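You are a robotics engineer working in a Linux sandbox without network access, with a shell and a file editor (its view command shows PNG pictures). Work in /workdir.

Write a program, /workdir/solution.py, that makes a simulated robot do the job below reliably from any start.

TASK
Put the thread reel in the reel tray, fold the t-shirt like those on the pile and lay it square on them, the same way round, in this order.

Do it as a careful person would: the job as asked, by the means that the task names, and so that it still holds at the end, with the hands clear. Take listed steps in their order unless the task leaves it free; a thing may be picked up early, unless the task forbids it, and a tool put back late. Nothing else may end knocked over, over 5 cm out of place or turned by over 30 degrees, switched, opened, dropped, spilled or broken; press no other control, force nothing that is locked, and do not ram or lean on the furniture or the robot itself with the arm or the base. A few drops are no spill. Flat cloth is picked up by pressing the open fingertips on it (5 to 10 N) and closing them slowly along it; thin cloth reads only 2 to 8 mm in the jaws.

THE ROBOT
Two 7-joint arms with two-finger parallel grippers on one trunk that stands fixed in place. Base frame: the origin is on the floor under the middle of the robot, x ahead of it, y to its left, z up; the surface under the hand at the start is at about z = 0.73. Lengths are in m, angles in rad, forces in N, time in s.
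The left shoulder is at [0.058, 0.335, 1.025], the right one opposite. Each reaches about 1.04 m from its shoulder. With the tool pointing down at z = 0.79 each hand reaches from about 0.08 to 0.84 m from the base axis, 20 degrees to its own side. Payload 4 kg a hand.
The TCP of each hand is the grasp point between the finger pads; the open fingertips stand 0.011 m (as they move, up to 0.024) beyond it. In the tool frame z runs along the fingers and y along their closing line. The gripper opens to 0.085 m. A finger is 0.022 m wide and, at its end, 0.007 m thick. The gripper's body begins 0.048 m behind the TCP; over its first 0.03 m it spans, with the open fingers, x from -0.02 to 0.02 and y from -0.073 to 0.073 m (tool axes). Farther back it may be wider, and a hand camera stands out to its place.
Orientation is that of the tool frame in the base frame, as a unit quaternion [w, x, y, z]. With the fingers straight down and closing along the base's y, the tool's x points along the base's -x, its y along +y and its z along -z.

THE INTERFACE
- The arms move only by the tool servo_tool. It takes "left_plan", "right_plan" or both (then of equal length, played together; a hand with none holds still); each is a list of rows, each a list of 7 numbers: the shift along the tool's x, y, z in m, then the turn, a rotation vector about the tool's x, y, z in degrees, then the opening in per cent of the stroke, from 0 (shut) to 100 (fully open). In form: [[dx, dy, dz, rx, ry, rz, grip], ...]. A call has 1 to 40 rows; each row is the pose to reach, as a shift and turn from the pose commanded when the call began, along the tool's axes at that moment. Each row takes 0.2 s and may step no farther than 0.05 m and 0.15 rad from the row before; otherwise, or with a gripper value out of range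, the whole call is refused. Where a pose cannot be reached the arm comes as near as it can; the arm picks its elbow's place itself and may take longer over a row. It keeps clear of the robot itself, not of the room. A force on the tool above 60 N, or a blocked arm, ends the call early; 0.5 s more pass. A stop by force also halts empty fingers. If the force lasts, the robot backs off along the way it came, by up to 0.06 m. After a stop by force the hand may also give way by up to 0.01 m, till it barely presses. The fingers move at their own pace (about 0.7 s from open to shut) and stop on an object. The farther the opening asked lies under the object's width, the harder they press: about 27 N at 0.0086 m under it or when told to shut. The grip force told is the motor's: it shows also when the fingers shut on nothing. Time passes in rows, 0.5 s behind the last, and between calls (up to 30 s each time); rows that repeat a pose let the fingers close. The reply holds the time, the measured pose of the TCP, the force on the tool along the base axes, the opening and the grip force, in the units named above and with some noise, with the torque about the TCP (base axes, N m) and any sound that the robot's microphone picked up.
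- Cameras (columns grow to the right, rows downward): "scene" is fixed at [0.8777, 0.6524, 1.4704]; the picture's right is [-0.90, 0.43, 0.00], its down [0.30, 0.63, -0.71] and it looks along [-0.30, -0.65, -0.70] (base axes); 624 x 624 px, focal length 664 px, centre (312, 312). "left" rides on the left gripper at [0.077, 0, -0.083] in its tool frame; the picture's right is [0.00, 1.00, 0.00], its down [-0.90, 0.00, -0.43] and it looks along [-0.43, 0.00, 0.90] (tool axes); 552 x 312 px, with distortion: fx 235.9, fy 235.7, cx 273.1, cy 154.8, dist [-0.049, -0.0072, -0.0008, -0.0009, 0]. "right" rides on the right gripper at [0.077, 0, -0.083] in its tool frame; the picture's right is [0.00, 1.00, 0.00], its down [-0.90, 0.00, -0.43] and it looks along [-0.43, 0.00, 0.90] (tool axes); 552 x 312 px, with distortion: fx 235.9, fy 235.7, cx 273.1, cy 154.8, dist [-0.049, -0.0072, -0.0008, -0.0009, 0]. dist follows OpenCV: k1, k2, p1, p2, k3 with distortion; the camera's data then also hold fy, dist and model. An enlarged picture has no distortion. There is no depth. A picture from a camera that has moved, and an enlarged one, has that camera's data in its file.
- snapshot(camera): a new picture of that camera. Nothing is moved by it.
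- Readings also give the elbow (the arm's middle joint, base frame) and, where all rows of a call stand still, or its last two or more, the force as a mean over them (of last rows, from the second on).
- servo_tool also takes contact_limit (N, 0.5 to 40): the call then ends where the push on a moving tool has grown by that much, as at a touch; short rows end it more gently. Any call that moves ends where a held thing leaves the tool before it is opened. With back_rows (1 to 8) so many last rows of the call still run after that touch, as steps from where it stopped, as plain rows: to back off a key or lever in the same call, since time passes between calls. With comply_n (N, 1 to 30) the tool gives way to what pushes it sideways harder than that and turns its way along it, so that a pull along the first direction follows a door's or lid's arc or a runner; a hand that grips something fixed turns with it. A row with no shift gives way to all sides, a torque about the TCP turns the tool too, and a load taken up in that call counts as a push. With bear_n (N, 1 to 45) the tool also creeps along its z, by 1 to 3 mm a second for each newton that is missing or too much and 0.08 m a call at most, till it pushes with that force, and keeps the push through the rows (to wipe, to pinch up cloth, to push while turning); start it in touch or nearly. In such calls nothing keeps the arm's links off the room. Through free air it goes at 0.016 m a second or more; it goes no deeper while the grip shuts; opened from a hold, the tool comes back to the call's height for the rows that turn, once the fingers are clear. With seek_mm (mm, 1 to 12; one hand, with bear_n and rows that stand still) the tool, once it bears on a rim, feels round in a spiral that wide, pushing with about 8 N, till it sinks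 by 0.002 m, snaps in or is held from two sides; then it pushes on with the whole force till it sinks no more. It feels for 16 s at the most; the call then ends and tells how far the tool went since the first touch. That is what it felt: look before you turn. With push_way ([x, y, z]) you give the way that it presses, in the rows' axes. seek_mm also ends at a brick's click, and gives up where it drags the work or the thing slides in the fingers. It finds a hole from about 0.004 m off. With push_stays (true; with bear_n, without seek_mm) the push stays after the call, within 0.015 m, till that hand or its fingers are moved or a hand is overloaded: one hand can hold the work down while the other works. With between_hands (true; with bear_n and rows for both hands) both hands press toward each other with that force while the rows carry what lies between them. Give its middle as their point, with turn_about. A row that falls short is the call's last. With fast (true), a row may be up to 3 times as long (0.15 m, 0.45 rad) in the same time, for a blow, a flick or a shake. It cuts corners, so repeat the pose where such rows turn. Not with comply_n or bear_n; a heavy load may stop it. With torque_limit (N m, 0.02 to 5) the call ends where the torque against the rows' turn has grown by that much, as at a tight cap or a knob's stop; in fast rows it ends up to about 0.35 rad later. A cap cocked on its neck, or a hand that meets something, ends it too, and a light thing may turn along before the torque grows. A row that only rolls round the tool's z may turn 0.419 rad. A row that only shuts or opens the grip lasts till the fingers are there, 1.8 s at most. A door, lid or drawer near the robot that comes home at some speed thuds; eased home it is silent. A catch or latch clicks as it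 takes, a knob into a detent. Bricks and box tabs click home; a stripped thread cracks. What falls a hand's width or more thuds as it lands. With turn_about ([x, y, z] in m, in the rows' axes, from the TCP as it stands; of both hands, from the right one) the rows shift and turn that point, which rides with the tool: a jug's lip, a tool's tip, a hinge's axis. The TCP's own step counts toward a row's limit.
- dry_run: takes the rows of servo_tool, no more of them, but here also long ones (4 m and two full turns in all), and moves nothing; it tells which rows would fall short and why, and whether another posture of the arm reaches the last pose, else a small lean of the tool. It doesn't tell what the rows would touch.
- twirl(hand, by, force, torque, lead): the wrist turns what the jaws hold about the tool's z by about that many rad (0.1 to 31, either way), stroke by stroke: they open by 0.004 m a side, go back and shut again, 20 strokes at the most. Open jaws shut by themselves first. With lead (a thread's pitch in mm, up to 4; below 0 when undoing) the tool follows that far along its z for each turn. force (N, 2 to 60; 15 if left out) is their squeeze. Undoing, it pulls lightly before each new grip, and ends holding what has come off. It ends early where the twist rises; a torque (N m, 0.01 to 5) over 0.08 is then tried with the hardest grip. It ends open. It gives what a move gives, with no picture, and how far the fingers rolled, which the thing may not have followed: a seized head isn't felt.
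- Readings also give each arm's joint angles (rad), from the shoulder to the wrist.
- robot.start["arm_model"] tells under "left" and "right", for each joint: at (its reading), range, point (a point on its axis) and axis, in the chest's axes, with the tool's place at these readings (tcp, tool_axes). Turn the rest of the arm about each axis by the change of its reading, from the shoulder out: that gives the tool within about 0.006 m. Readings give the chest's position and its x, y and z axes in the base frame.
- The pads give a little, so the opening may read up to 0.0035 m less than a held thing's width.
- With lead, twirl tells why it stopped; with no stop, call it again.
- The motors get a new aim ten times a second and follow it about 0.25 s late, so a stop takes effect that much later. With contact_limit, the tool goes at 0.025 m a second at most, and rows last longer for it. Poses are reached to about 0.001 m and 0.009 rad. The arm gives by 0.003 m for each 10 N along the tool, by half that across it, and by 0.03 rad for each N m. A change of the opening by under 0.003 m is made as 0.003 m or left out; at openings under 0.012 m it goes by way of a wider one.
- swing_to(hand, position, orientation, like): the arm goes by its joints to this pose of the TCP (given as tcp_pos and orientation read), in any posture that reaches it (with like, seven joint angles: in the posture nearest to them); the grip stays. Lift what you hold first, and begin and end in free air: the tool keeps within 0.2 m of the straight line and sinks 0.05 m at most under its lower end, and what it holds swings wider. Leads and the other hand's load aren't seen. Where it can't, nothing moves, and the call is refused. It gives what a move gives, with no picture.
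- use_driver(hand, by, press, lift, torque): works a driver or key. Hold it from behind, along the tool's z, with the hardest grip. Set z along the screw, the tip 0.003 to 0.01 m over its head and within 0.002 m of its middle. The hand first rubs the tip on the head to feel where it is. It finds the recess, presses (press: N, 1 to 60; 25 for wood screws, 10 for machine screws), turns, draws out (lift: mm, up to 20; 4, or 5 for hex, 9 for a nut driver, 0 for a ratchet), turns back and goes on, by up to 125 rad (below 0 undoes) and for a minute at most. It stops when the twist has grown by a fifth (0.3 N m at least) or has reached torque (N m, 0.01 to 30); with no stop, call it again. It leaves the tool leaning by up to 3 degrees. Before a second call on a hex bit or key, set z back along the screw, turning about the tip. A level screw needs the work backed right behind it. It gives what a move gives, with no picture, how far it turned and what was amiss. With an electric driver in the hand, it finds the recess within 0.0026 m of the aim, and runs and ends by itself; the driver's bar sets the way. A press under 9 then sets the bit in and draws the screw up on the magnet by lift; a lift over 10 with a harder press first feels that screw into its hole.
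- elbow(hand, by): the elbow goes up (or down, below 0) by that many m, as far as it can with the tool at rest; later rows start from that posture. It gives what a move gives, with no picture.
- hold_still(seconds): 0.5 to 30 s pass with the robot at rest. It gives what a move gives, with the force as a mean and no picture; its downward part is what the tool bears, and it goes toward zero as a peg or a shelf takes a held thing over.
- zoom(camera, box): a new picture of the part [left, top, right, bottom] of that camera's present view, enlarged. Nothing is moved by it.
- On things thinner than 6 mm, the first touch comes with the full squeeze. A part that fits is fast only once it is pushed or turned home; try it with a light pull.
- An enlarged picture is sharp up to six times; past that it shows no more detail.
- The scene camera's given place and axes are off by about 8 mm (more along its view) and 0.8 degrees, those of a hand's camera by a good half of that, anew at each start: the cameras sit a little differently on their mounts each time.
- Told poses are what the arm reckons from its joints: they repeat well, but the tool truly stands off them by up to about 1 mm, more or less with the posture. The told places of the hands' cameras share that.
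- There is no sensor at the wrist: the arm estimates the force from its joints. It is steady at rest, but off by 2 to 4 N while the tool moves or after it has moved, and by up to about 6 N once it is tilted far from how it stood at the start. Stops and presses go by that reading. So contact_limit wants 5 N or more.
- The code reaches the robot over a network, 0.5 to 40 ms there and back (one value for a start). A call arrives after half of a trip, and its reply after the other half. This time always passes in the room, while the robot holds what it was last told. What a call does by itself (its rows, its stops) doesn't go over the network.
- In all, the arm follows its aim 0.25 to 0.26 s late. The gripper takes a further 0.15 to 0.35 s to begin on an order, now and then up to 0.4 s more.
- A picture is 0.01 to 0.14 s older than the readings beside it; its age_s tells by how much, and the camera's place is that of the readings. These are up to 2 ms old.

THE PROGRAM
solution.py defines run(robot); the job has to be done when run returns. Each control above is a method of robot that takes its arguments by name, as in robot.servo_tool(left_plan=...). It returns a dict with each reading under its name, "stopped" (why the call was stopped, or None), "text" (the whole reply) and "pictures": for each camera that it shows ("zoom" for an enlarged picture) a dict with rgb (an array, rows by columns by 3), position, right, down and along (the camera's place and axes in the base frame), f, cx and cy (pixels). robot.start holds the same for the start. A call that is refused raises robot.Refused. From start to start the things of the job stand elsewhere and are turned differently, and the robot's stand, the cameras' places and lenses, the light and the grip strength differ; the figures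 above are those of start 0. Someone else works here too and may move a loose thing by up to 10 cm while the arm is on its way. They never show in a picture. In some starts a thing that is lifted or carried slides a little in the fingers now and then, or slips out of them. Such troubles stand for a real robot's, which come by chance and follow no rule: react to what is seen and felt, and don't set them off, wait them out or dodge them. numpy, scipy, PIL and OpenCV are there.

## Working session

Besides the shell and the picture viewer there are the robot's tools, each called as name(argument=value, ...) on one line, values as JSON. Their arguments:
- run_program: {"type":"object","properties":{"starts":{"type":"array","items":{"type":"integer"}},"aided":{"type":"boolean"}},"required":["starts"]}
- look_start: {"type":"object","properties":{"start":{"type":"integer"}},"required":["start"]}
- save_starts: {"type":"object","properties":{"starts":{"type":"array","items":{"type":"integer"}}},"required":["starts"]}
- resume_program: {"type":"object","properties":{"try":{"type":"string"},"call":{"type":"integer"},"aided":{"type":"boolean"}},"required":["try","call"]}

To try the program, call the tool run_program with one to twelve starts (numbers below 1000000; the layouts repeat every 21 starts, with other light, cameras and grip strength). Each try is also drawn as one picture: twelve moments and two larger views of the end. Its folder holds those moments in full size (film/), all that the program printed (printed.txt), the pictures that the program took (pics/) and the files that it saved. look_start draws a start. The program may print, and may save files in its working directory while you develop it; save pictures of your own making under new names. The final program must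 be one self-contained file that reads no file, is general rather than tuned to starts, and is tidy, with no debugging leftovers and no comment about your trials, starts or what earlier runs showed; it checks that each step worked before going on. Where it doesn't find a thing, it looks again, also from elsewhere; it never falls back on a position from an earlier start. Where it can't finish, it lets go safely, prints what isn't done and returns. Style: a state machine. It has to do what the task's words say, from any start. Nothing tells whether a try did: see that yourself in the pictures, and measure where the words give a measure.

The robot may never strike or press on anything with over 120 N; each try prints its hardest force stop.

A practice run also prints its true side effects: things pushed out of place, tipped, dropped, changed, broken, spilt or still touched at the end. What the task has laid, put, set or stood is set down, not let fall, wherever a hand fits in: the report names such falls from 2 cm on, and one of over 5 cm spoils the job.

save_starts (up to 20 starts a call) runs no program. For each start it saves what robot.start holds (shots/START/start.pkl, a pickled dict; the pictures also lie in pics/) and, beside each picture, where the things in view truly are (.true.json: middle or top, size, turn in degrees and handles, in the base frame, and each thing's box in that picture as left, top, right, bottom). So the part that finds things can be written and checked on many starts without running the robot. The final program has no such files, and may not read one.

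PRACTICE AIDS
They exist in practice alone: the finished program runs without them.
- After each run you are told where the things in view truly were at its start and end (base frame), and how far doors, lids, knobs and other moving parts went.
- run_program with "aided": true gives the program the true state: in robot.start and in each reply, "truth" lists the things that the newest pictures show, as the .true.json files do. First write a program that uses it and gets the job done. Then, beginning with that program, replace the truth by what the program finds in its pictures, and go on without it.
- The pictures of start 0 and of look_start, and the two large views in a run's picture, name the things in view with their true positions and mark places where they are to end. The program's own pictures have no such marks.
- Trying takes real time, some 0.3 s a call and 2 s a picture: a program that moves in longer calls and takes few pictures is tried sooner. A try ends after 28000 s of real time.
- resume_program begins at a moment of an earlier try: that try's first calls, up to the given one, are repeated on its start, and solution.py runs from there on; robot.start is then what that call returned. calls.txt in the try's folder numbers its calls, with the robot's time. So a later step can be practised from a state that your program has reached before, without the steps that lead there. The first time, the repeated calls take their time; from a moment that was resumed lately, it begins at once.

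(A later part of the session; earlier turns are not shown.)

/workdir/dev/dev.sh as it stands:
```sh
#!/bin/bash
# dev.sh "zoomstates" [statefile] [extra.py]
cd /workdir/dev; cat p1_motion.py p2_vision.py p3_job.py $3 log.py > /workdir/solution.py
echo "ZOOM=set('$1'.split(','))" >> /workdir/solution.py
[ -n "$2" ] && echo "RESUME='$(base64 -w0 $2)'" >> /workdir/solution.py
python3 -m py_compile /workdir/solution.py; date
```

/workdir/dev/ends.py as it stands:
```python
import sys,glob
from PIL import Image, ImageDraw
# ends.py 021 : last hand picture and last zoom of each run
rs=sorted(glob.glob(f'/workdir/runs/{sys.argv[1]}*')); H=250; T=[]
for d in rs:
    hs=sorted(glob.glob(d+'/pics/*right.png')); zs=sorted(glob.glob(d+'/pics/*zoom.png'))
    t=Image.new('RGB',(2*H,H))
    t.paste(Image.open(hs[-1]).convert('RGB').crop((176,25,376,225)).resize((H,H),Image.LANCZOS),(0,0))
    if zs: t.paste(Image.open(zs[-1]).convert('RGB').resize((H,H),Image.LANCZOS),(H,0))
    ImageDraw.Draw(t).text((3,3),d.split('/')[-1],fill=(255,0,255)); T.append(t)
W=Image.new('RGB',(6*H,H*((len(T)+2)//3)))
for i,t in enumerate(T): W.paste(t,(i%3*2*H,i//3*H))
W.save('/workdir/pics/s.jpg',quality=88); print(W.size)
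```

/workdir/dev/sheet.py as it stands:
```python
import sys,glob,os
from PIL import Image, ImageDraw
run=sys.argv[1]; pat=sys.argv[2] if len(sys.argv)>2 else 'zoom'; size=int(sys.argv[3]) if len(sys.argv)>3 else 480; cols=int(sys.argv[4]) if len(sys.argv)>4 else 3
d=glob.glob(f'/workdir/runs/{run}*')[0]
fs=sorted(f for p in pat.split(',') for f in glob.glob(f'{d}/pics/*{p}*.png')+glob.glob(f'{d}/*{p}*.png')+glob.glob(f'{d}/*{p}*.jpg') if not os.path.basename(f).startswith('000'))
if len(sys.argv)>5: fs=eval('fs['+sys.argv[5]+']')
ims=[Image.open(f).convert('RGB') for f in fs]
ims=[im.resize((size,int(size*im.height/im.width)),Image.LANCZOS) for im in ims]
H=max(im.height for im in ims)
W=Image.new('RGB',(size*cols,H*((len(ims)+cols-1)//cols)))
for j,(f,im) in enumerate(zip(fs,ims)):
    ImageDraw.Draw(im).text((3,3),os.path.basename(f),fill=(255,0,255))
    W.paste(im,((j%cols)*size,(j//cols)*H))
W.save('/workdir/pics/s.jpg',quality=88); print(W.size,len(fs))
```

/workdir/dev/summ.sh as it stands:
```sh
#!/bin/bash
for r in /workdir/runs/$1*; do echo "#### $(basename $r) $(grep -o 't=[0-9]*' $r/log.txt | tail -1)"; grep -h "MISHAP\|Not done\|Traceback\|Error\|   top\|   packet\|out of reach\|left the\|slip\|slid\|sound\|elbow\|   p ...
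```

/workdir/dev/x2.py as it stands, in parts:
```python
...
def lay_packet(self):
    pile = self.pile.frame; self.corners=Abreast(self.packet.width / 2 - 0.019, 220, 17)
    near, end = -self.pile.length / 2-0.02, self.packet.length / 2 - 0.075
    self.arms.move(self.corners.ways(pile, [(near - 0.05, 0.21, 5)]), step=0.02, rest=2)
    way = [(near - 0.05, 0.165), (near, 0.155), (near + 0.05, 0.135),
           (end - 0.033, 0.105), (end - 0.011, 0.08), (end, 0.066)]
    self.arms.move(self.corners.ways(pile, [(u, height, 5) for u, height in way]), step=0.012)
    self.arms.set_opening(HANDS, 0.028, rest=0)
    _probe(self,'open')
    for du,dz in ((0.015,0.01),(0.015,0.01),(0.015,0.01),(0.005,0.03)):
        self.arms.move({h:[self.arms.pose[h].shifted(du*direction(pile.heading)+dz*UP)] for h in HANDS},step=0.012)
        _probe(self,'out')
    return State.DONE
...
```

run_program(starts=[22,26,27,30,32,36,37,38,42,45,52,54], aided=true)

```text
start 22: the program ran to its end; ended at 175 s after 75 calls; force stops 0; side effects: none; picture: runs/021_start22/film.png
truly, at the start (base frame, m): thread reel middle [0.593, 0.219, 0.751], turned -170.0 degrees; reel tray top [0.762, -0.257, 0.734], turned -81.0 degrees; yellow t-shirt middle [0.56, 0.018, 0.732], its own corners (two of the hem, then the upper outer ends) [[0.372, -0.11, 0.732], [0.383, 0.159, 0.735], [0.655, 0.223, 0.733], [0.639, -0.194, 0.733]], the middle of its top edge [0.72, 0.012, 0.732], 100% lying open; folded yellow t-shirt middle [0.491, -0.312, 0.76], turned -98.0 degrees; folded yellow t-shirt middle [0.486, -0.327, 0.74], turned -100.0 degrees; reel tray middle [0.762, -0.257, 0.741], turned -81.0 degrees
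truly, at the end (base frame, m): thread reel middle [0.761, -0.258, 0.755], turned 151.0 degrees; reel tray top [0.762, -0.257, 0.734], turned -81.0 degrees; yellow t-shirt middle [0.483, -0.312, 0.781], its own corners (two of the hem, then the upper outer ends) [[0.562, -0.308, 0.784], [0.565, -0.354, 0.781], [0.506, -0.276, 0.78], [0.486, -0.342, 0.782]], the middle of its top edge [0.562, -0.33, 0.776], 28% lying open; folded yellow t-shirt middle [0.491, -0.312, 0.76], turned -98.0 degrees; folded yellow t-shirt middle [0.486, -0.327, 0.74], turned -100.0 degrees; reel tray middle [0.762, -0.257, 0.741], turned -81.0 degrees

start 26: the program ran to its end; ended at 182 s after 75 calls; force stops 0; side effects: none; picture: runs/021_start26/film.png
truly, at the start (base frame, m): thread reel middle [0.508, 0.352, 0.751], turned -139.0 degrees; reel tray top [0.701, -0.302, 0.734], turned -115.0 degrees; yellow t-shirt middle [0.531, 0.071, 0.732], its own corners (two of the hem, then the upper outer ends) [[0.34, -0.052, 0.732], [0.358, 0.217, 0.735], [0.632, 0.273, 0.733], [0.604, -0.144, 0.733]], the middle of its top edge [0.691, 0.06, 0.732], 100% lying open; folded yellow t-shirt middle [0.492, -0.277, 0.76], turned -85.0 degrees; folded yellow t-shirt middle [0.492, -0.284, 0.74], turned -88.0 degrees; reel tray middle [0.701, -0.302, 0.741], turned -115.0 degrees
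truly, at the end (base frame, m): thread reel middle [0.701, -0.301, 0.755], turned 167.0 degrees; reel tray top [0.701, -0.302, 0.734], turned -115.0 degrees; yellow t-shirt middle [0.489, -0.277, 0.781], its own corners (two of the hem, then the upper outer ends) [[0.574, -0.253, 0.783], [0.583, -0.298, 0.785], [0.503, -0.245, 0.778], [0.493, -0.311, 0.783]], the middle of its top edge [0.563, -0.274, 0.776], 29% lying open; folded yellow t-shirt middle [0.492, -0.277, 0.76], turned -85.0 degrees; folded yellow t-shirt middle [0.492, -0.284, 0.74], turned -88.0 degrees; reel tray middle [0.701, -0.302, 0.741], turned -115.0 degrees

start 27: the program ran to its end; ended at 175 s after 76 calls; force stops 0; side effects: none; picture: runs/021_start27/film.png
truly, at the start (base frame, m): thread reel middle [0.659, 0.362, 0.751], turned 4.0 degrees; reel tray top [0.745, -0.174, 0.734], turned -66.0 degrees; yellow t-shirt middle [0.513, 0.117, 0.732], its own corners (two of the hem, then the upper outer ends) [[0.331, -0.019, 0.732], [0.33, 0.251, 0.735], [0.599, 0.327, 0.733], [0.601, -0.092, 0.733]], the middle of its top edge [0.673, 0.118, 0.732], 100% lying open; folded yellow t-shirt middle [0.489, -0.228, 0.76], turned -77.0 degrees; folded yellow t-shirt middle [0.489, -0.231, 0.74], turned -80.0 degrees; reel tray middle [0.745, -0.174, 0.741], turned -66.0 degrees
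truly, at the end (base frame, m): thread reel middle [0.743, -0.171, 0.755], turned -31.0 degrees; reel tray top [0.745, -0.174, 0.734], turned -66.0 degrees; yellow t-shirt middle [0.475, -0.226, 0.781], its own corners (two of the hem, then the upper outer ends) [[0.557, -0.185, 0.781], [0.563, -0.232, 0.781], [0.482, -0.193, 0.778], [0.485, -0.257, 0.783]], the middle of its top edge [0.551, -0.216, 0.776], 29% lying open; folded yellow t-shirt middle [0.489, -0.228, 0.76], turned -77.0 degrees; folded yellow t-shirt middle [0.489, -0.231, 0.74], turned -80.0 degrees; reel tray middle [0.745, -0.174, 0.741], turned -66.0 degrees

start 30: the program ran to its end; ended at 178 s after 76 calls; force stops 0; side effects: none; picture: runs/021_start30/film.png
truly, at the start (base frame, m): thread reel middle [0.73, 0.382, 0.751], turned -82.0 degrees; reel tray top [0.746, -0.232, 0.734], turned -111.0 degrees; yellow t-shirt middle [0.582, 0.06, 0.732], its own corners (two of the hem, then the upper outer ends) [[0.396, -0.07, 0.732], [0.403, 0.199, 0.735], [0.675, 0.266, 0.733], [0.663, -0.152, 0.733]], the middle of its top edge [0.742, 0.055, 0.732], 100% lying open; folded yellow t-shirt middle [0.508, -0.269, 0.76], turned -105.0 degrees; folded yellow t-shirt middle [0.502, -0.285, 0.74], turned -108.0 degrees; reel tray middle [0.746, -0.232, 0.741], turned -111.0 degrees
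truly, at the end (base frame, m): thread reel middle [0.745, -0.23, 0.755], turned -125.0 degrees; reel tray top [0.746, -0.232, 0.734], turned -111.0 degrees; yellow t-shirt middle [0.501, -0.269, 0.781], its own corners (two of the hem, then the upper outer ends) [[0.6, -0.276, 0.782], [0.573, -0.31, 0.779], [0.528, -0.242, 0.78], [0.496, -0.303, 0.783]], the middle of its top edge [0.574, -0.288, 0.776], 29% lying open; folded yellow t-shirt middle [0.508, -0.269, 0.76], turned -105.0 degrees; folded yellow t-shirt middle [0.502, -0.285, 0.74], turned -108.0 degrees; reel tray middle [0.746, -0.232, 0.741], turned -111.0 degrees

start 32: the program ran to its end; ended at 178 s after 75 calls; force stops 0; side effects: none; picture: runs/021_start32/film.png
truly, at the start (base frame, m): thread reel middle [0.414, 0.301, 0.751], turned 176.0 degrees; reel tray top [0.698, -0.237, 0.734], turned -126.0 degrees; yellow t-shirt middle [0.521, 0.054, 0.732], its own corners (two of the hem, then the upper outer ends) [[0.339, -0.082, 0.732], [0.338, 0.187, 0.735], [0.607, 0.263, 0.733], [0.609, -0.155, 0.733]], the middle of its top edge [0.681, 0.055, 0.732], 100% lying open; folded yellow t-shirt middle [0.486, -0.294, 0.76], turned -92.0 degrees; folded yellow t-shirt middle [0.482, -0.305, 0.74], turned -95.0 degrees; reel tray middle [0.698, -0.237, 0.741], turned -126.0 degrees
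truly, at the end (base frame, m): thread reel middle [0.697, -0.237, 0.755], turned 124.0 degrees; reel tray top [0.698, -0.237, 0.734], turned -126.0 degrees; yellow t-shirt middle [0.476, -0.293, 0.782], its own corners (two of the hem, then the upper outer ends) [[0.57, -0.279, 0.788], [0.561, -0.323, 0.782], [0.491, -0.26, 0.779], [0.472, -0.325, 0.78]], the middle of its top edge [0.55, -0.296, 0.776], 29% lying open; folded yellow t-shirt middle [0.486, -0.294, 0.76], turned -92.0 degrees; folded yellow t-shirt middle [0.482, -0.305, 0.74], turned -95.0 degrees; reel tray middle [0.698, -0.237, 0.741], turned -126.0 degrees

start 36: the program ran to its end; ended at 173 s after 75 calls; force stops 0; side effects: none; picture: runs/021_start36/film.png
truly, at the start (base frame, m): thread reel middle [0.523, 0.304, 0.751], turned 66.0 degrees; reel tray top [0.725, -0.153, 0.734], turned -96.0 degrees; yellow t-shirt middle [0.566, 0.09, 0.732], its own corners (two of the hem, then the upper outer ends) [[0.383, -0.045, 0.732], [0.384, 0.224, 0.735], [0.654, 0.299, 0.733], [0.653, -0.119, 0.733]], the middle of its top edge [0.726, 0.09, 0.732], 100% lying open; folded yellow t-shirt middle [0.493, -0.236, 0.76], turned -84.0 degrees; folded yellow t-shirt middle [0.493, -0.242, 0.74], turned -87.0 degrees; reel tray middle [0.725, -0.153, 0.741], turned -96.0 degrees
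truly, at the end (base frame, m): thread reel middle [0.725, -0.153, 0.755], turned 27.0 degrees; reel tray top [0.725, -0.153, 0.734], turned -96.0 degrees; yellow t-shirt middle [0.491, -0.231, 0.781], its own corners (two of the hem, then the upper outer ends) [[0.582, -0.205, 0.786], [0.585, -0.255, 0.783], [0.503, -0.198, 0.778], [0.501, -0.264, 0.784]], the middle of its top edge [0.565, -0.231, 0.776], 28% lying open; folded yellow t-shirt middle [0.493, -0.236, 0.76], turned -84.0 degrees; folded yellow t-shirt middle [0.493, -0.242, 0.74], turned -87.0 degrees; reel tray middle [0.725, -0.153, 0.741], turned -96.0 degrees

start 37: the program ran to its end; ended at 180 s after 75 calls; force stops 0; side effects: none; picture: runs/021_start37/film.png
truly, at the start (base frame, m): thread reel middle [0.609, 0.32, 0.751], turned 113.0 degrees; reel tray top [0.774, -0.274, 0.734], turned -118.0 degrees; yellow t-shirt middle [0.593, 0.079, 0.732], its own corners (two of the hem, then the upper outer ends) [[0.406, -0.049, 0.732], [0.416, 0.22, 0.735], [0.688, 0.285, 0.733], [0.673, -0.133, 0.733]], the middle of its top edge [0.753, 0.073, 0.732], 100% lying open; folded yellow t-shirt middle [0.535, -0.286, 0.76], turned -91.0 degrees; folded yellow t-shirt middle [0.532, -0.297, 0.74], turned -94.0 degrees; reel tray middle [0.774, -0.274, 0.741], turned -118.0 degrees
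truly, at the end (base frame, m): thread reel middle [0.772, -0.274, 0.755], turned 62.0 degrees; reel tray top [0.774, -0.274, 0.734], turned -118.0 degrees; yellow t-shirt middle [0.534, -0.288, 0.786], its own corners (two of the hem, then the upper outer ends) [[0.538, -0.277, 0.799], [0.552, -0.321, 0.814], [0.561, -0.257, 0.779], [0.549, -0.318, 0.781]], the middle of its top edge [0.53, -0.297, 0.805], 21% lying open; folded yellow t-shirt middle [0.535, -0.286, 0.76], turned -91.0 degrees; folded yellow t-shirt middle [0.532, -0.297, 0.74], turned -94.0 degrees; reel tray middle [0.774, -0.274, 0.741], turned -118.0 degrees

start 38: the program ran to its end; ended at 175 s after 75 calls; force stops 0; side effects: none; picture: runs/021_start38/film.png
truly, at the start (base frame, m): thread reel middle [0.578, 0.318, 0.751], turned 144.0 degrees; reel tray top [0.751, -0.178, 0.734], turned -95.0 degrees; yellow t-shirt middle [0.566, 0.04, 0.732], its own corners (two of the hem, then the upper outer ends) [[0.383, -0.095, 0.732], [0.384, 0.174, 0.735], [0.654, 0.249, 0.733], [0.653, -0.169, 0.733]], the middle of its top edge [0.726, 0.04, 0.732], 100% lying open; folded yellow t-shirt middle [0.504, -0.273, 0.76], turned -93.0 degrees; folded yellow t-shirt middle [0.5, -0.285, 0.74], turned -95.0 degrees; reel tray middle [0.751, -0.178, 0.741], turned -95.0 degrees
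truly, at the end (base frame, m): thread reel middle [0.751, -0.18, 0.755], turned 105.0 degrees; reel tray top [0.751, -0.178, 0.734], turned -95.0 degrees; yellow t-shirt middle [0.485, -0.265, 0.782], its own corners (two of the hem, then the upper outer ends) [[0.577, -0.252, 0.781], [0.555, -0.292, 0.779], [0.509, -0.233, 0.78], [0.487, -0.296, 0.784]], the middle of its top edge [0.563, -0.279, 0.779], 28% lying open; folded yellow t-shirt middle [0.504, -0.273, 0.76], turned -93.0 degrees; folded yellow t-shirt middle [0.5, -0.285, 0.74], turned -95.0 degrees; reel tray middle [0.751, -0.178, 0.741], turned -95.0 degrees

start 42: the program ran to its end; ended at 194 s after 85 calls; force stops 0; side effects: none; picture: runs/021_start42/film.png
truly, at the start (base frame, m): thread reel middle [0.749, 0.35, 0.751], turned -97.0 degrees; reel tray top [0.765, -0.275, 0.734], turned -65.0 degrees; yellow t-shirt middle [0.625, 0.059, 0.732], its own corners (two of the hem, then the upper outer ends) [[0.442, -0.075, 0.732], [0.443, 0.194, 0.735], [0.713, 0.268, 0.733], [0.712, -0.15, 0.733]], the middle of its top edge [0.785, 0.058, 0.732], 100% lying open; folded yellow t-shirt middle [0.525, -0.282, 0.76], turned -86.0 degrees; folded yellow t-shirt middle [0.525, -0.289, 0.74], turned -88.0 degrees
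truly, at the end (base frame, m): thread reel middle [0.766, -0.275, 0.755], turned -153.0 degrees; reel tray top [0.765, -0.275, 0.734], turned -65.0 degrees; yellow t-shirt middle [0.521, -0.279, 0.781], its own corners (two of the hem, then the upper outer ends) [[0.606, -0.257, 0.794], [0.614, -0.301, 0.781], [0.533, -0.244, 0.78], [0.527, -0.31, 0.783]], the middle of its top edge [0.594, -0.274, 0.776], 29% lying open; folded yellow t-shirt middle [0.525, -0.282, 0.76], turned -86.0 degrees; folded yellow t-shirt middle [0.525, -0.289, 0.74], turned -88.0 degrees; reel tray middle [0.765, -0.275, 0.741], turned -65.0 degrees

start 45: the program ran to its end; ended at 182 s after 76 calls; force stops 0; side effects: none; picture: runs/021_start45/film.png
truly, at the start (base frame, m): thread reel middle [0.547, 0.367, 0.751], turned -118.0 degrees; reel tray top [0.728, -0.158, 0.734], turned -81.0 degrees; yellow t-shirt middle [0.588, 0.131, 0.732], its own corners (two of the hem, then the upper outer ends) [[0.422, -0.023, 0.732], [0.392, 0.245, 0.735], [0.652, 0.349, 0.733], [0.698, -0.067, 0.733]], the middle of its top edge [0.747, 0.149, 0.732], 100% lying open; folded yellow t-shirt middle [0.5, -0.235, 0.76], turned -101.0 degrees; folded yellow t-shirt middle [0.495, -0.25, 0.74], turned -104.0 degrees; reel tray middle [0.728, -0.158, 0.741], turned -81.0 degrees
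truly, at the end (base frame, m): thread reel middle [0.728, -0.156, 0.755], turned -159.0 degrees; reel tray top [0.728, -0.158, 0.734], turned -81.0 degrees; yellow t-shirt middle [0.49, -0.23, 0.781], its own corners (two of the hem, then the upper outer ends) [[0.589, -0.228, 0.782], [0.562, -0.271, 0.779], [0.514, -0.203, 0.779], [0.487, -0.262, 0.782]], the middle of its top edge [0.559, -0.257, 0.776], 29% lying open; folded yellow t-shirt middle [0.5, -0.235, 0.76], turned -101.0 degrees; folded yellow t-shirt middle [0.495, -0.25, 0.74], turned -104.0 degrees; reel tray middle [0.728, -0.158, 0.741], turned -81.0 degrees

start 52: the program ran to its end; ended at 186 s after 75 calls; force stops 0; side effects: none; picture: runs/021_start52/film.png
truly, at the start (base frame, m): thread reel middle [0.555, 0.255, 0.751], turned -90.0 degrees; reel tray top [0.736, -0.347, 0.734], turned -69.0 degrees; yellow t-shirt middle [0.62, -0.037, 0.732], its own corners (two of the hem, then the upper outer ends) [[0.437, -0.171, 0.732], [0.438, 0.098, 0.735], [0.708, 0.172, 0.733], [0.707, -0.246, 0.733]], the middle of its top edge [0.78, -0.037, 0.732], 100% lying open; folded yellow t-shirt middle [0.476, -0.368, 0.76], turned -90.0 degrees; folded yellow t-shirt middle [0.473, -0.378, 0.74], turned -92.0 degrees; reel tray middle [0.736, -0.347, 0.741], turned -69.0 degrees
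truly, at the end (base frame, m): thread reel middle [0.737, -0.349, 0.755], turned -141.0 degrees; reel tray top [0.736, -0.347, 0.734], turned -69.0 degrees; yellow t-shirt middle [0.471, -0.366, 0.782], its own corners (two of the hem, then the upper outer ends) [[0.561, -0.342, 0.782], [0.548, -0.373, 0.779], [0.486, -0.332, 0.778], [0.475, -0.401, 0.784]], the middle of its top edge [0.544, -0.373, 0.782], 29% lying open; folded yellow t-shirt middle [0.476, -0.368, 0.76], turned -90.0 degrees; folded yellow t-shirt middle [0.473, -0.378, 0.74], turned -92.0 degrees; reel tray middle [0.736, -0.347, 0.741], turned -69.0 degrees

start 54: the program ran to its end; ended at 178 s after 75 calls; force stops 0; side effects: none; picture: runs/021_start54/film.png
truly, at the start (base frame, m): thread reel middle [0.697, 0.264, 0.751], turned -77.0 degrees; reel tray top [0.765, -0.259, 0.734], turned -57.0 degrees; yellow t-shirt middle [0.558, 0.01, 0.732], its own corners (two of the hem, then the upper outer ends) [[0.379, -0.13, 0.732], [0.372, 0.139, 0.735], [0.639, 0.222, 0.733], [0.651, -0.196, 0.733]], the middle of its top edge [0.718, 0.015, 0.732], 100% lying open; folded yellow t-shirt middle [0.554, -0.326, 0.76], turned -95.0 degrees; folded yellow t-shirt middle [0.55, -0.339, 0.74], turned -97.0 degrees; reel tray middle [0.765, -0.259, 0.741], turned -57.0 degrees
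truly, at the end (base frame, m): thread reel middle [0.765, -0.261, 0.755], turned -114.0 degrees; reel tray top [0.765, -0.259, 0.734], turned -57.0 degrees; yellow t-shirt middle [0.55, -0.321, 0.781], its own corners (two of the hem, then the upper outer ends) [[0.648, -0.31, 0.781], [0.631, -0.359, 0.789], [0.57, -0.293, 0.779], [0.548, -0.355, 0.783]], the middle of its top edge [0.622, -0.34, 0.776], 28% lying open; folded yellow t-shirt middle [0.554, -0.326, 0.76], turned -95.0 degrees; folded yellow t-shirt middle [0.55, -0.339, 0.74], turned -97.0 degrees; reel tray middle [0.765, -0.259, 0.741], turned -57.0 degrees
```

```bash
cd /workdir/dev; ./summ.sh 021 | sed 's/survey graspR placeR checkR cs fs cs fs cs fold_hem cp turn_packet cp lift_packet lay_packet check_pile/NORMAL/;s/ pile (.*//'; python3 ends.py 021
```

```text
#### 021_start22 t=175
   packet (0.541,0.010,-2.1) 0.164x0.158
   packet (0.550,-0.002,-184.4) 0.167x0.156
   print 0.106 [-0.056  0.025 -0.031  0.023]
   top [ 0.005 -0.001] -0.9 0.163x0.162 extent [-0.08  -0.083] [0.09  0.085] over 0.008
   states: NORMAL 
   swings 0 pinches  1.5 2.5 2.5 2.7 3.2 3.2 7.5 7.5
   JUDGE corners(89,81) [[-80, -74], [86, -72], [83, 62], [-76, 78]] mid [ 3. -1.] neck [73. -8.] top 0.803 pile est [-5. -1.] -0.6
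#### 021_start26 t=182
   packet (0.542,0.072,-2.7) 0.157x0.158
   packet (0.550,-0.000,-184.0) 0.161x0.157
   print 0.103 [-0.059  0.022 -0.026  0.029]
   top [ 0.008 -0.   ] -1.6 0.171x0.157 extent [-0.08  -0.083] [0.098 0.081] over 0.015
   states: NORMAL 
   swings 0 pinches  2.2 2.2 1.9 1.9 4.8 4.1 7.0 8.1
   JUDGE corners(89,81) [[-78, -67], [92, -74], [96, 61], [-70, 82]] mid [10.  0.] neck [71. -3.] top 0.801 pile est [-4.  1.] -1.8
#### 021_start27 t=176
   packet (0.541,0.109,2.8) 0.161x0.160
   packet (0.549,0.004,-182.4) 0.166x0.159
   print 0.107 [-0.065  0.017 -0.025  0.03 ]
   top [-0.001  0.003] -1.7 0.164x0.162 extent [-0.084 -0.081] [0.086 0.087] over 0.011
   states: NORMAL 
   swings 0 pinches  2.4 2.9 2.4 2.4 4.0 4.3 7.2 7.2
   JUDGE corners(89,81) [[-88, -66], [75, -68], [82, 67], [-83, 88]] mid [-4.  5.] neck [63. -2.] top 0.801 pile est [-6.  1.] -1.8
#### 021_start30 t=178
   packet (0.539,0.051,0.1) 0.159x0.157
   packet (0.553,-0.002,-181.8) 0.163x0.155
   print 0.101 [-0.059  0.022 -0.027  0.029]
   top [ 0.007 -0.001] -2.4 0.171x0.157 extent [-0.081 -0.081] [0.101 0.081] over 0.016
   states: NORMAL 
   swings 0 pinches  2.8 2.1 2.1 2.4 3.8 3.8 6.6 7.7
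   JUDGE corners(89,81) [[-78, -76], [83, -69], [96, 61], [-74, 79]] mid [ 7. -1.] neck [69. -1.] top 0.8 pile est [-5.  1.] -2.2
#### 021_start32 t=178
   packet (0.541,0.043,-1.2) 0.157x0.162
   packet (0.550,-0.000,-182.4) 0.162x0.159
   print 0.105 [-0.066  0.017 -0.022  0.031]
   top [0.006 0.001] -1.2 0.167x0.160 extent [-0.079 -0.081] [0.092 0.083] over 0.011
   states: NORMAL 
   swings 0 pinches  2.0 2.7 2.7 1.5 4.5 4.5 7.5 8.0
   JUDGE corners(89,81) [[-78, -75], [84, -70], [85, 63], [-79, 76]] mid [ 3. -1.] neck [64.  0.] top 0.801 pile est [-5.  0.] -0.6
#### 021_start36 t=172
   packet (0.541,0.079,4.4) 0.160x0.156
   packet (0.552,-0.006,-184.6) 0.164x0.156
   print 0.100 [-0.056  0.025 -0.022  0.033]
   top [0.009 0.004] -4.0 0.172x0.159 extent [-0.08  -0.079] [0.102 0.089] over 0.018
   states: NORMAL 
   swings 0 pinches  2.6 2.6 2.6 1.9 3.2 3.8 7.7 6.7
   JUDGE corners(89,81) [[-77, -62], [85, -72], [100, 63], [-68, 91]] mid [10.  5.] neck [72. -3.] top 0.8 pile est [-5. -0.] -1.7
#### 021_start37 t=180
   packet (0.551,0.078,-2.4) 0.159x0.162
   packet (0.549,-0.003,-182.3) 0.161x0.162
   print 0.059 [-0.049  0.001 -0.028  0.028]
   top [-0.001 -0.001] -2.2 0.153x0.160 extent [-0.08  -0.089] [0.081 0.083] over 0.011
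   states: NORMAL 
   swings 0 pinches  2.3 2.3 2.0 2.7 3.5 3.9 6.6 7.0
   JUDGE corners(89,81) [[-65, -77], [46, -87], [46, 73], [-51, 83]] mid [-6. -2.] neck [ -5. -11.] top 0.832 pile est [-6.  0.] -2.1
#### 021_start38 t=175
   packet (0.538,0.030,3.7) 0.165x0.158
   packet (0.550,-0.004,-181.9) 0.168x0.158
   print 0.105 [-0.069  0.013 -0.023  0.031]
   top [-0.006  0.005] -2.0 0.162x0.162 extent [-0.089 -0.079] [0.08  0.089] over 0.013
   states: NORMAL 
   swings 0 pinches  2.0 2.4 2.4 2.8 2.8 4.0 6.8 7.6
   JUDGE corners(89,81) [[-92, -65], [61, -60], [77, 69], [-87, 88]] mid [-10.   8.] neck [59. -3.] top 0.808 pile est [-6. -0.] -1.8
#### 021_start42 t=194
   packet (0.577,0.052,3.3) 0.157x0.158
   packet (0.554,-0.002,-180.5) 0.163x0.157
   print 0.099 [-0.058  0.023 -0.027  0.029]
   top [0.008 0.003] -0.3 0.170x0.162 extent [-0.08  -0.081] [0.097 0.086] over 0.013
   states: survey graspR placeR graspR placeR checkR cs fs cs fs cs fold_hem cp turn_packet cp lift_packet lay_packet check_pile 
   swings 0 pinches  2.3 2.3 2.0 2.0 4.0 4.0 7.3 7.6
   JUDGE corners(89,81) [[-74, -71], [87, -69], [96, 65], [-73, 84]] mid [9. 2.] neck [69.  3.] top 0.803 pile est [-2.  1.] -1.0
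#### 021_start45 t=182
   packet (0.540,0.118,6.0) 0.159x0.159
   packet (0.550,-0.000,-181.6) 0.162x0.158
   print 0.100 [-0.063  0.017 -0.026  0.029]
   top [0.004 0.001] -2.6 0.167x0.164 extent [-0.081 -0.084] [0.092 0.087] over 0.010
   states: NORMAL 
   swings 0 pinches  2.8 2.1 2.4 2.4 4.6 3.8 7.3 8.0
   JUDGE corners(89,81) [[-80, -73], [80, -64], [90, 70], [-74, 87]] mid [4. 5.] neck [ 62. -10.] top 0.804 pile est [-6.  1.] -2.7
#### 021_start52 t=185
   packet (0.572,-0.052,-2.8) 0.160x0.158
   packet (0.549,-0.006,-181.2) 0.164x0.157
   print 0.105 [-0.062  0.021 -0.032  0.025]
   top [0.008 0.   ] 0.3 0.170x0.163 extent [-0.079 -0.084] [0.095 0.084] over 0.014
   states: NORMAL 
   swings 0 pinches  2.1 2.1 2.3 2.9 3.9 4.4 7.3 6.5
   JUDGE corners(89,81) [[-69, -75], [88, -54], [91, 69], [-78, 78]] mid [8. 5.] neck [68. -5.] top 0.804 pile est [-5. -2.] -0.4
#### 021_start54 t=178
   packet (0.544,-0.004,0.9) 0.159x0.157
   packet (0.554,-0.001,-182.7) 0.163x0.156
   print 0.100 [-0.058  0.022 -0.024  0.031]
   top [0.007 0.001] -5.0 0.170x0.161 extent [-0.081 -0.083] [0.098 0.091] over 0.016
   states: NORMAL 
   swings 0 pinches  2.8 2.8 2.8 3.2 4.0 3.6 7.2 8.0
   JUDGE corners(89,81) [[-76, -72], [83, -68], [98, 67], [-57, 89]] mid [12.  4.] neck [69. -8.] top 0.803 pile est [-6.  1.] -1.6
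(1500, 1000)
```

View /workdir/pics/s.jpg

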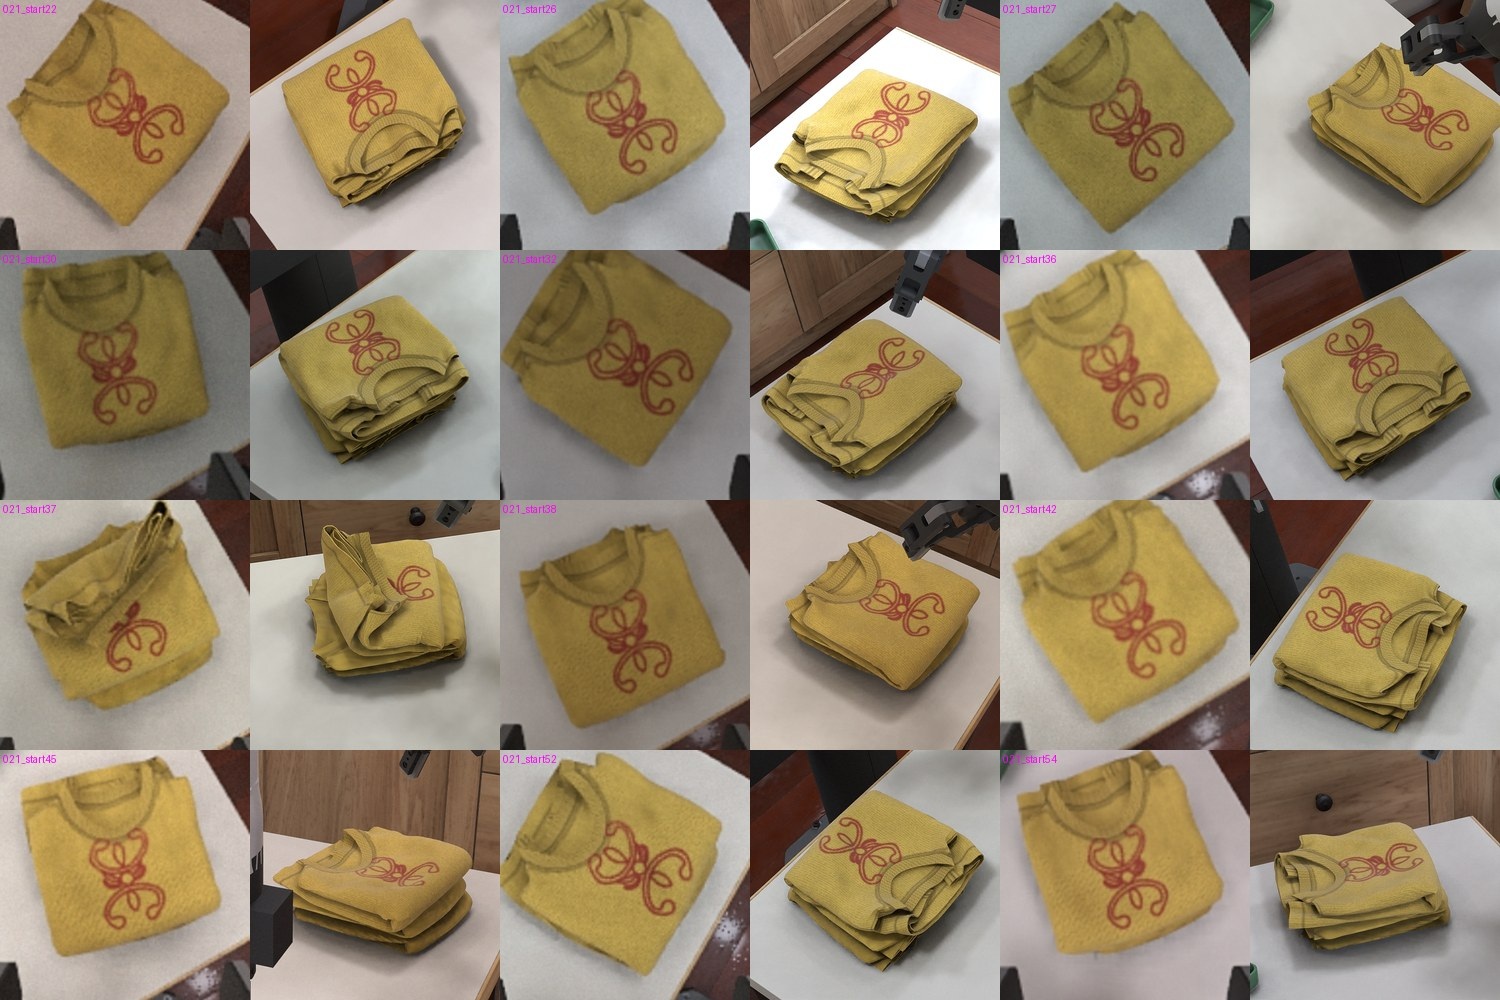

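```bash
cd /workdir/dev && ls ../runs/021_start37/*.pkl | tail -3; sed -n '/== lift_packet/,/== check_pile/p' ../runs/021_start37/log.txt | grep -v '^      T' | cut -c1-200 | tail -9; python3 - <<'E'
p=open('x2.py').read()
p=p.replace("- 0.075","- 0.074").replace("((0.015,0.01),(0.015,0.01),(0.015,0.01),(0.005,0.03))","((0.018,0.0113),(0.012,0.0075),(0.012,0.0075),(0.012,0.0075),(0.0,0.03))")
open('x2.py','w').write(p)
E
./dev.sh "" ../runs/021_start37/state_066_lay_packet.pkl x2.py
```

```text
../runs/021_start37/state_062_lift_packet.pkl
../runs/021_start37/state_067_lay_packet.pkl
../runs/021_start37/state_071_check_pile.pkl
[65] t=149 n7 bear_n  | l [0.494 0.072 0.738] e8/0 F7 o49.1 q0.2,0.7,-0.3,2.0,-0.3,0.0,-0.8 E1.34 | r [ 0.488 -0.071  0.739] e8/1 F5 o48.0 q0.3,0.7,-0.2,2.1,0.0,0.0,-1.2 E1.34
[66] t=156 n10 bear_n  | l [0.506 0.057 0.735] e2/1 F8 o6.6 q0.2,0.8,-0.3,2.0,-0.3,0.1,-0.8 E1.33 | r [ 0.501 -0.057  0.735] e2/1 F7 o7.0 q0.3,0.8,-0.2,2.0,0.0,0.0,-1.2 E1.33
[67] t=160 n15  | l [0.584 0.057 0.936] e4/0 F0 o5.9 q0.3,0.7,-0.1,1.1,-0.3,1.3,-0.9 E1.34 | r [ 0.581 -0.065  0.936] e4/0 F1 o6.6 q0.1,0.7,-0.4,1.2,-0.0,1.2,-1.1 E1.34
== lay_packet after call 67
[68] t=165 n20  | l [ 0.381 -0.215  0.939] e1/0 F-1 o5.9 q1.0,0.6,-0.0,1.3,-0.1,0.9,-1.6 E1.37 | r [ 0.375 -0.338  0.941] e2/0 F-0 o6.6 q-0.7,0.1,-0.3,2.1,-0.3,1.0,-0.2 E1.44
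[69] t=170 n23  | l [ 0.539 -0.224  0.796] e1/0 F2 o5.9 q0.7,1.0,-0.1,1.0,-0.1,0.9,-1.4 E1.25 | r [ 0.532 -0.347  0.797] e1/0 F2 o6.6 q-0.4,0.7,-0.3,1.8,-0.2,0.7,-0.4 E1.35
[70] t=171 n1  | l [ 0.539 -0.223  0.795] e1/0 F0 o28.1 q0.7,1.0,-0.1,1.0,-0.1,0.9,-1.4 E1.25 | r [ 0.532 -0.348  0.796] e1/0 F1 o27.7 q-0.5,0.7,-0.3,1.8,-0.2,0.7,-0.4 E1.35
[71] t=173 n9  | l [ 0.593 -0.227  0.86 ] e1/0 F-1 o28.1 q0.7,1.1,-0.1,0.6,-0.1,1.2,-1.3 E1.22 | r [ 0.586 -0.35   0.86 ] e1/0 F-0 o27.7 q-0.4,0.7,-0.3,1.5,-0.2,0.9,-0.5 E1.36
== check_pile after call 71
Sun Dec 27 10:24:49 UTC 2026base64: ../runs/021_start37/state_066_lay_packet.pkl: No such file or directory
```

```bash
cd /workdir/dev && ./dev.sh "" ../runs/021_start37/state_067_lay_packet.pkl x2.py
```

```text
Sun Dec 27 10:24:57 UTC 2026
```

resume_program(try="021_start37", call=67, aided=true)

```text
start 37: the program ran to its end; ended at 176 s after 14 calls; force stops 0; side effects: none; picture: runs/022_start37/film.png
truly, at the start (base frame, m): thread reel middle [0.609, 0.32, 0.751], turned 113.0 degrees; reel tray top [0.774, -0.274, 0.734], turned -118.0 degrees; yellow t-shirt middle [0.593, 0.079, 0.732], its own corners (two of the hem, then the upper outer ends) [[0.406, -0.049, 0.732], [0.416, 0.22, 0.735], [0.688, 0.285, 0.733], [0.673, -0.133, 0.733]], the middle of its top edge [0.753, 0.073, 0.732], 100% lying open; folded yellow t-shirt middle [0.535, -0.286, 0.76], turned -91.0 degrees; folded yellow t-shirt middle [0.532, -0.297, 0.74], turned -94.0 degrees; reel tray middle [0.774, -0.274, 0.741], turned -118.0 degrees
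truly, at the end (base frame, m): thread reel middle [0.772, -0.274, 0.755], turned 62.0 degrees; reel tray top [0.774, -0.274, 0.734], turned -118.0 degrees; yellow t-shirt middle [0.535, -0.288, 0.787], its own corners (two of the hem, then the upper outer ends) [[0.537, -0.277, 0.798], [0.549, -0.32, 0.814], [0.562, -0.257, 0.779], [0.549, -0.317, 0.781]], the middle of its top edge [0.528, -0.296, 0.803], 21% lying open; folded yellow t-shirt middle [0.535, -0.286, 0.76], turned -91.0 degrees; folded yellow t-shirt middle [0.532, -0.297, 0.74], turned -94.0 degrees; reel tray middle [0.774, -0.274, 0.741], turned -118.0 degrees
```

```bash
cd /workdir/dev; grep -h "JUDGE" ../runs/022_start37/log.txt | sed 's/array//g;s/pile est.*//' | cut -c1-170; python3 sheet.py 022 zoom 330 3
```

```text
   JUDGE corners(89,81) [[-64, -77], [29, -83], [36, 73], [-51, 82]] mid [-12.  -1.] neck [-30.  -1.] top 0.823 
   JUDGE corners(89,81) [[-64, -77], [35, -86], [42, 73], [-51, 82]] mid [-10.  -2.] neck [-20.  -5.] top 0.836 
   JUDGE corners(89,81) [[-64, -77], [40, -85], [44, 73], [-50, 82]] mid [-7. -2.] neck [-13.  -8.] top 0.839 
   JUDGE corners(89,81) [[-64, -77], [46, -87], [46, 73], [-50, 82]] mid [-6. -2.] neck [ -7. -10.] top 0.834 
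   JUDGE corners(89,81) [[-64, -77], [46, -87], [46, 73], [-50, 82]] mid [-6. -2.] neck [ -7. -10.] top 0.834 
   JUDGE corners(89,81) [[-64, -77], [46, -87], [46, 73], [-50, 82]] mid [-6. -2.] neck [ -7. -10.] top 0.834 
(990, 660) 6
```

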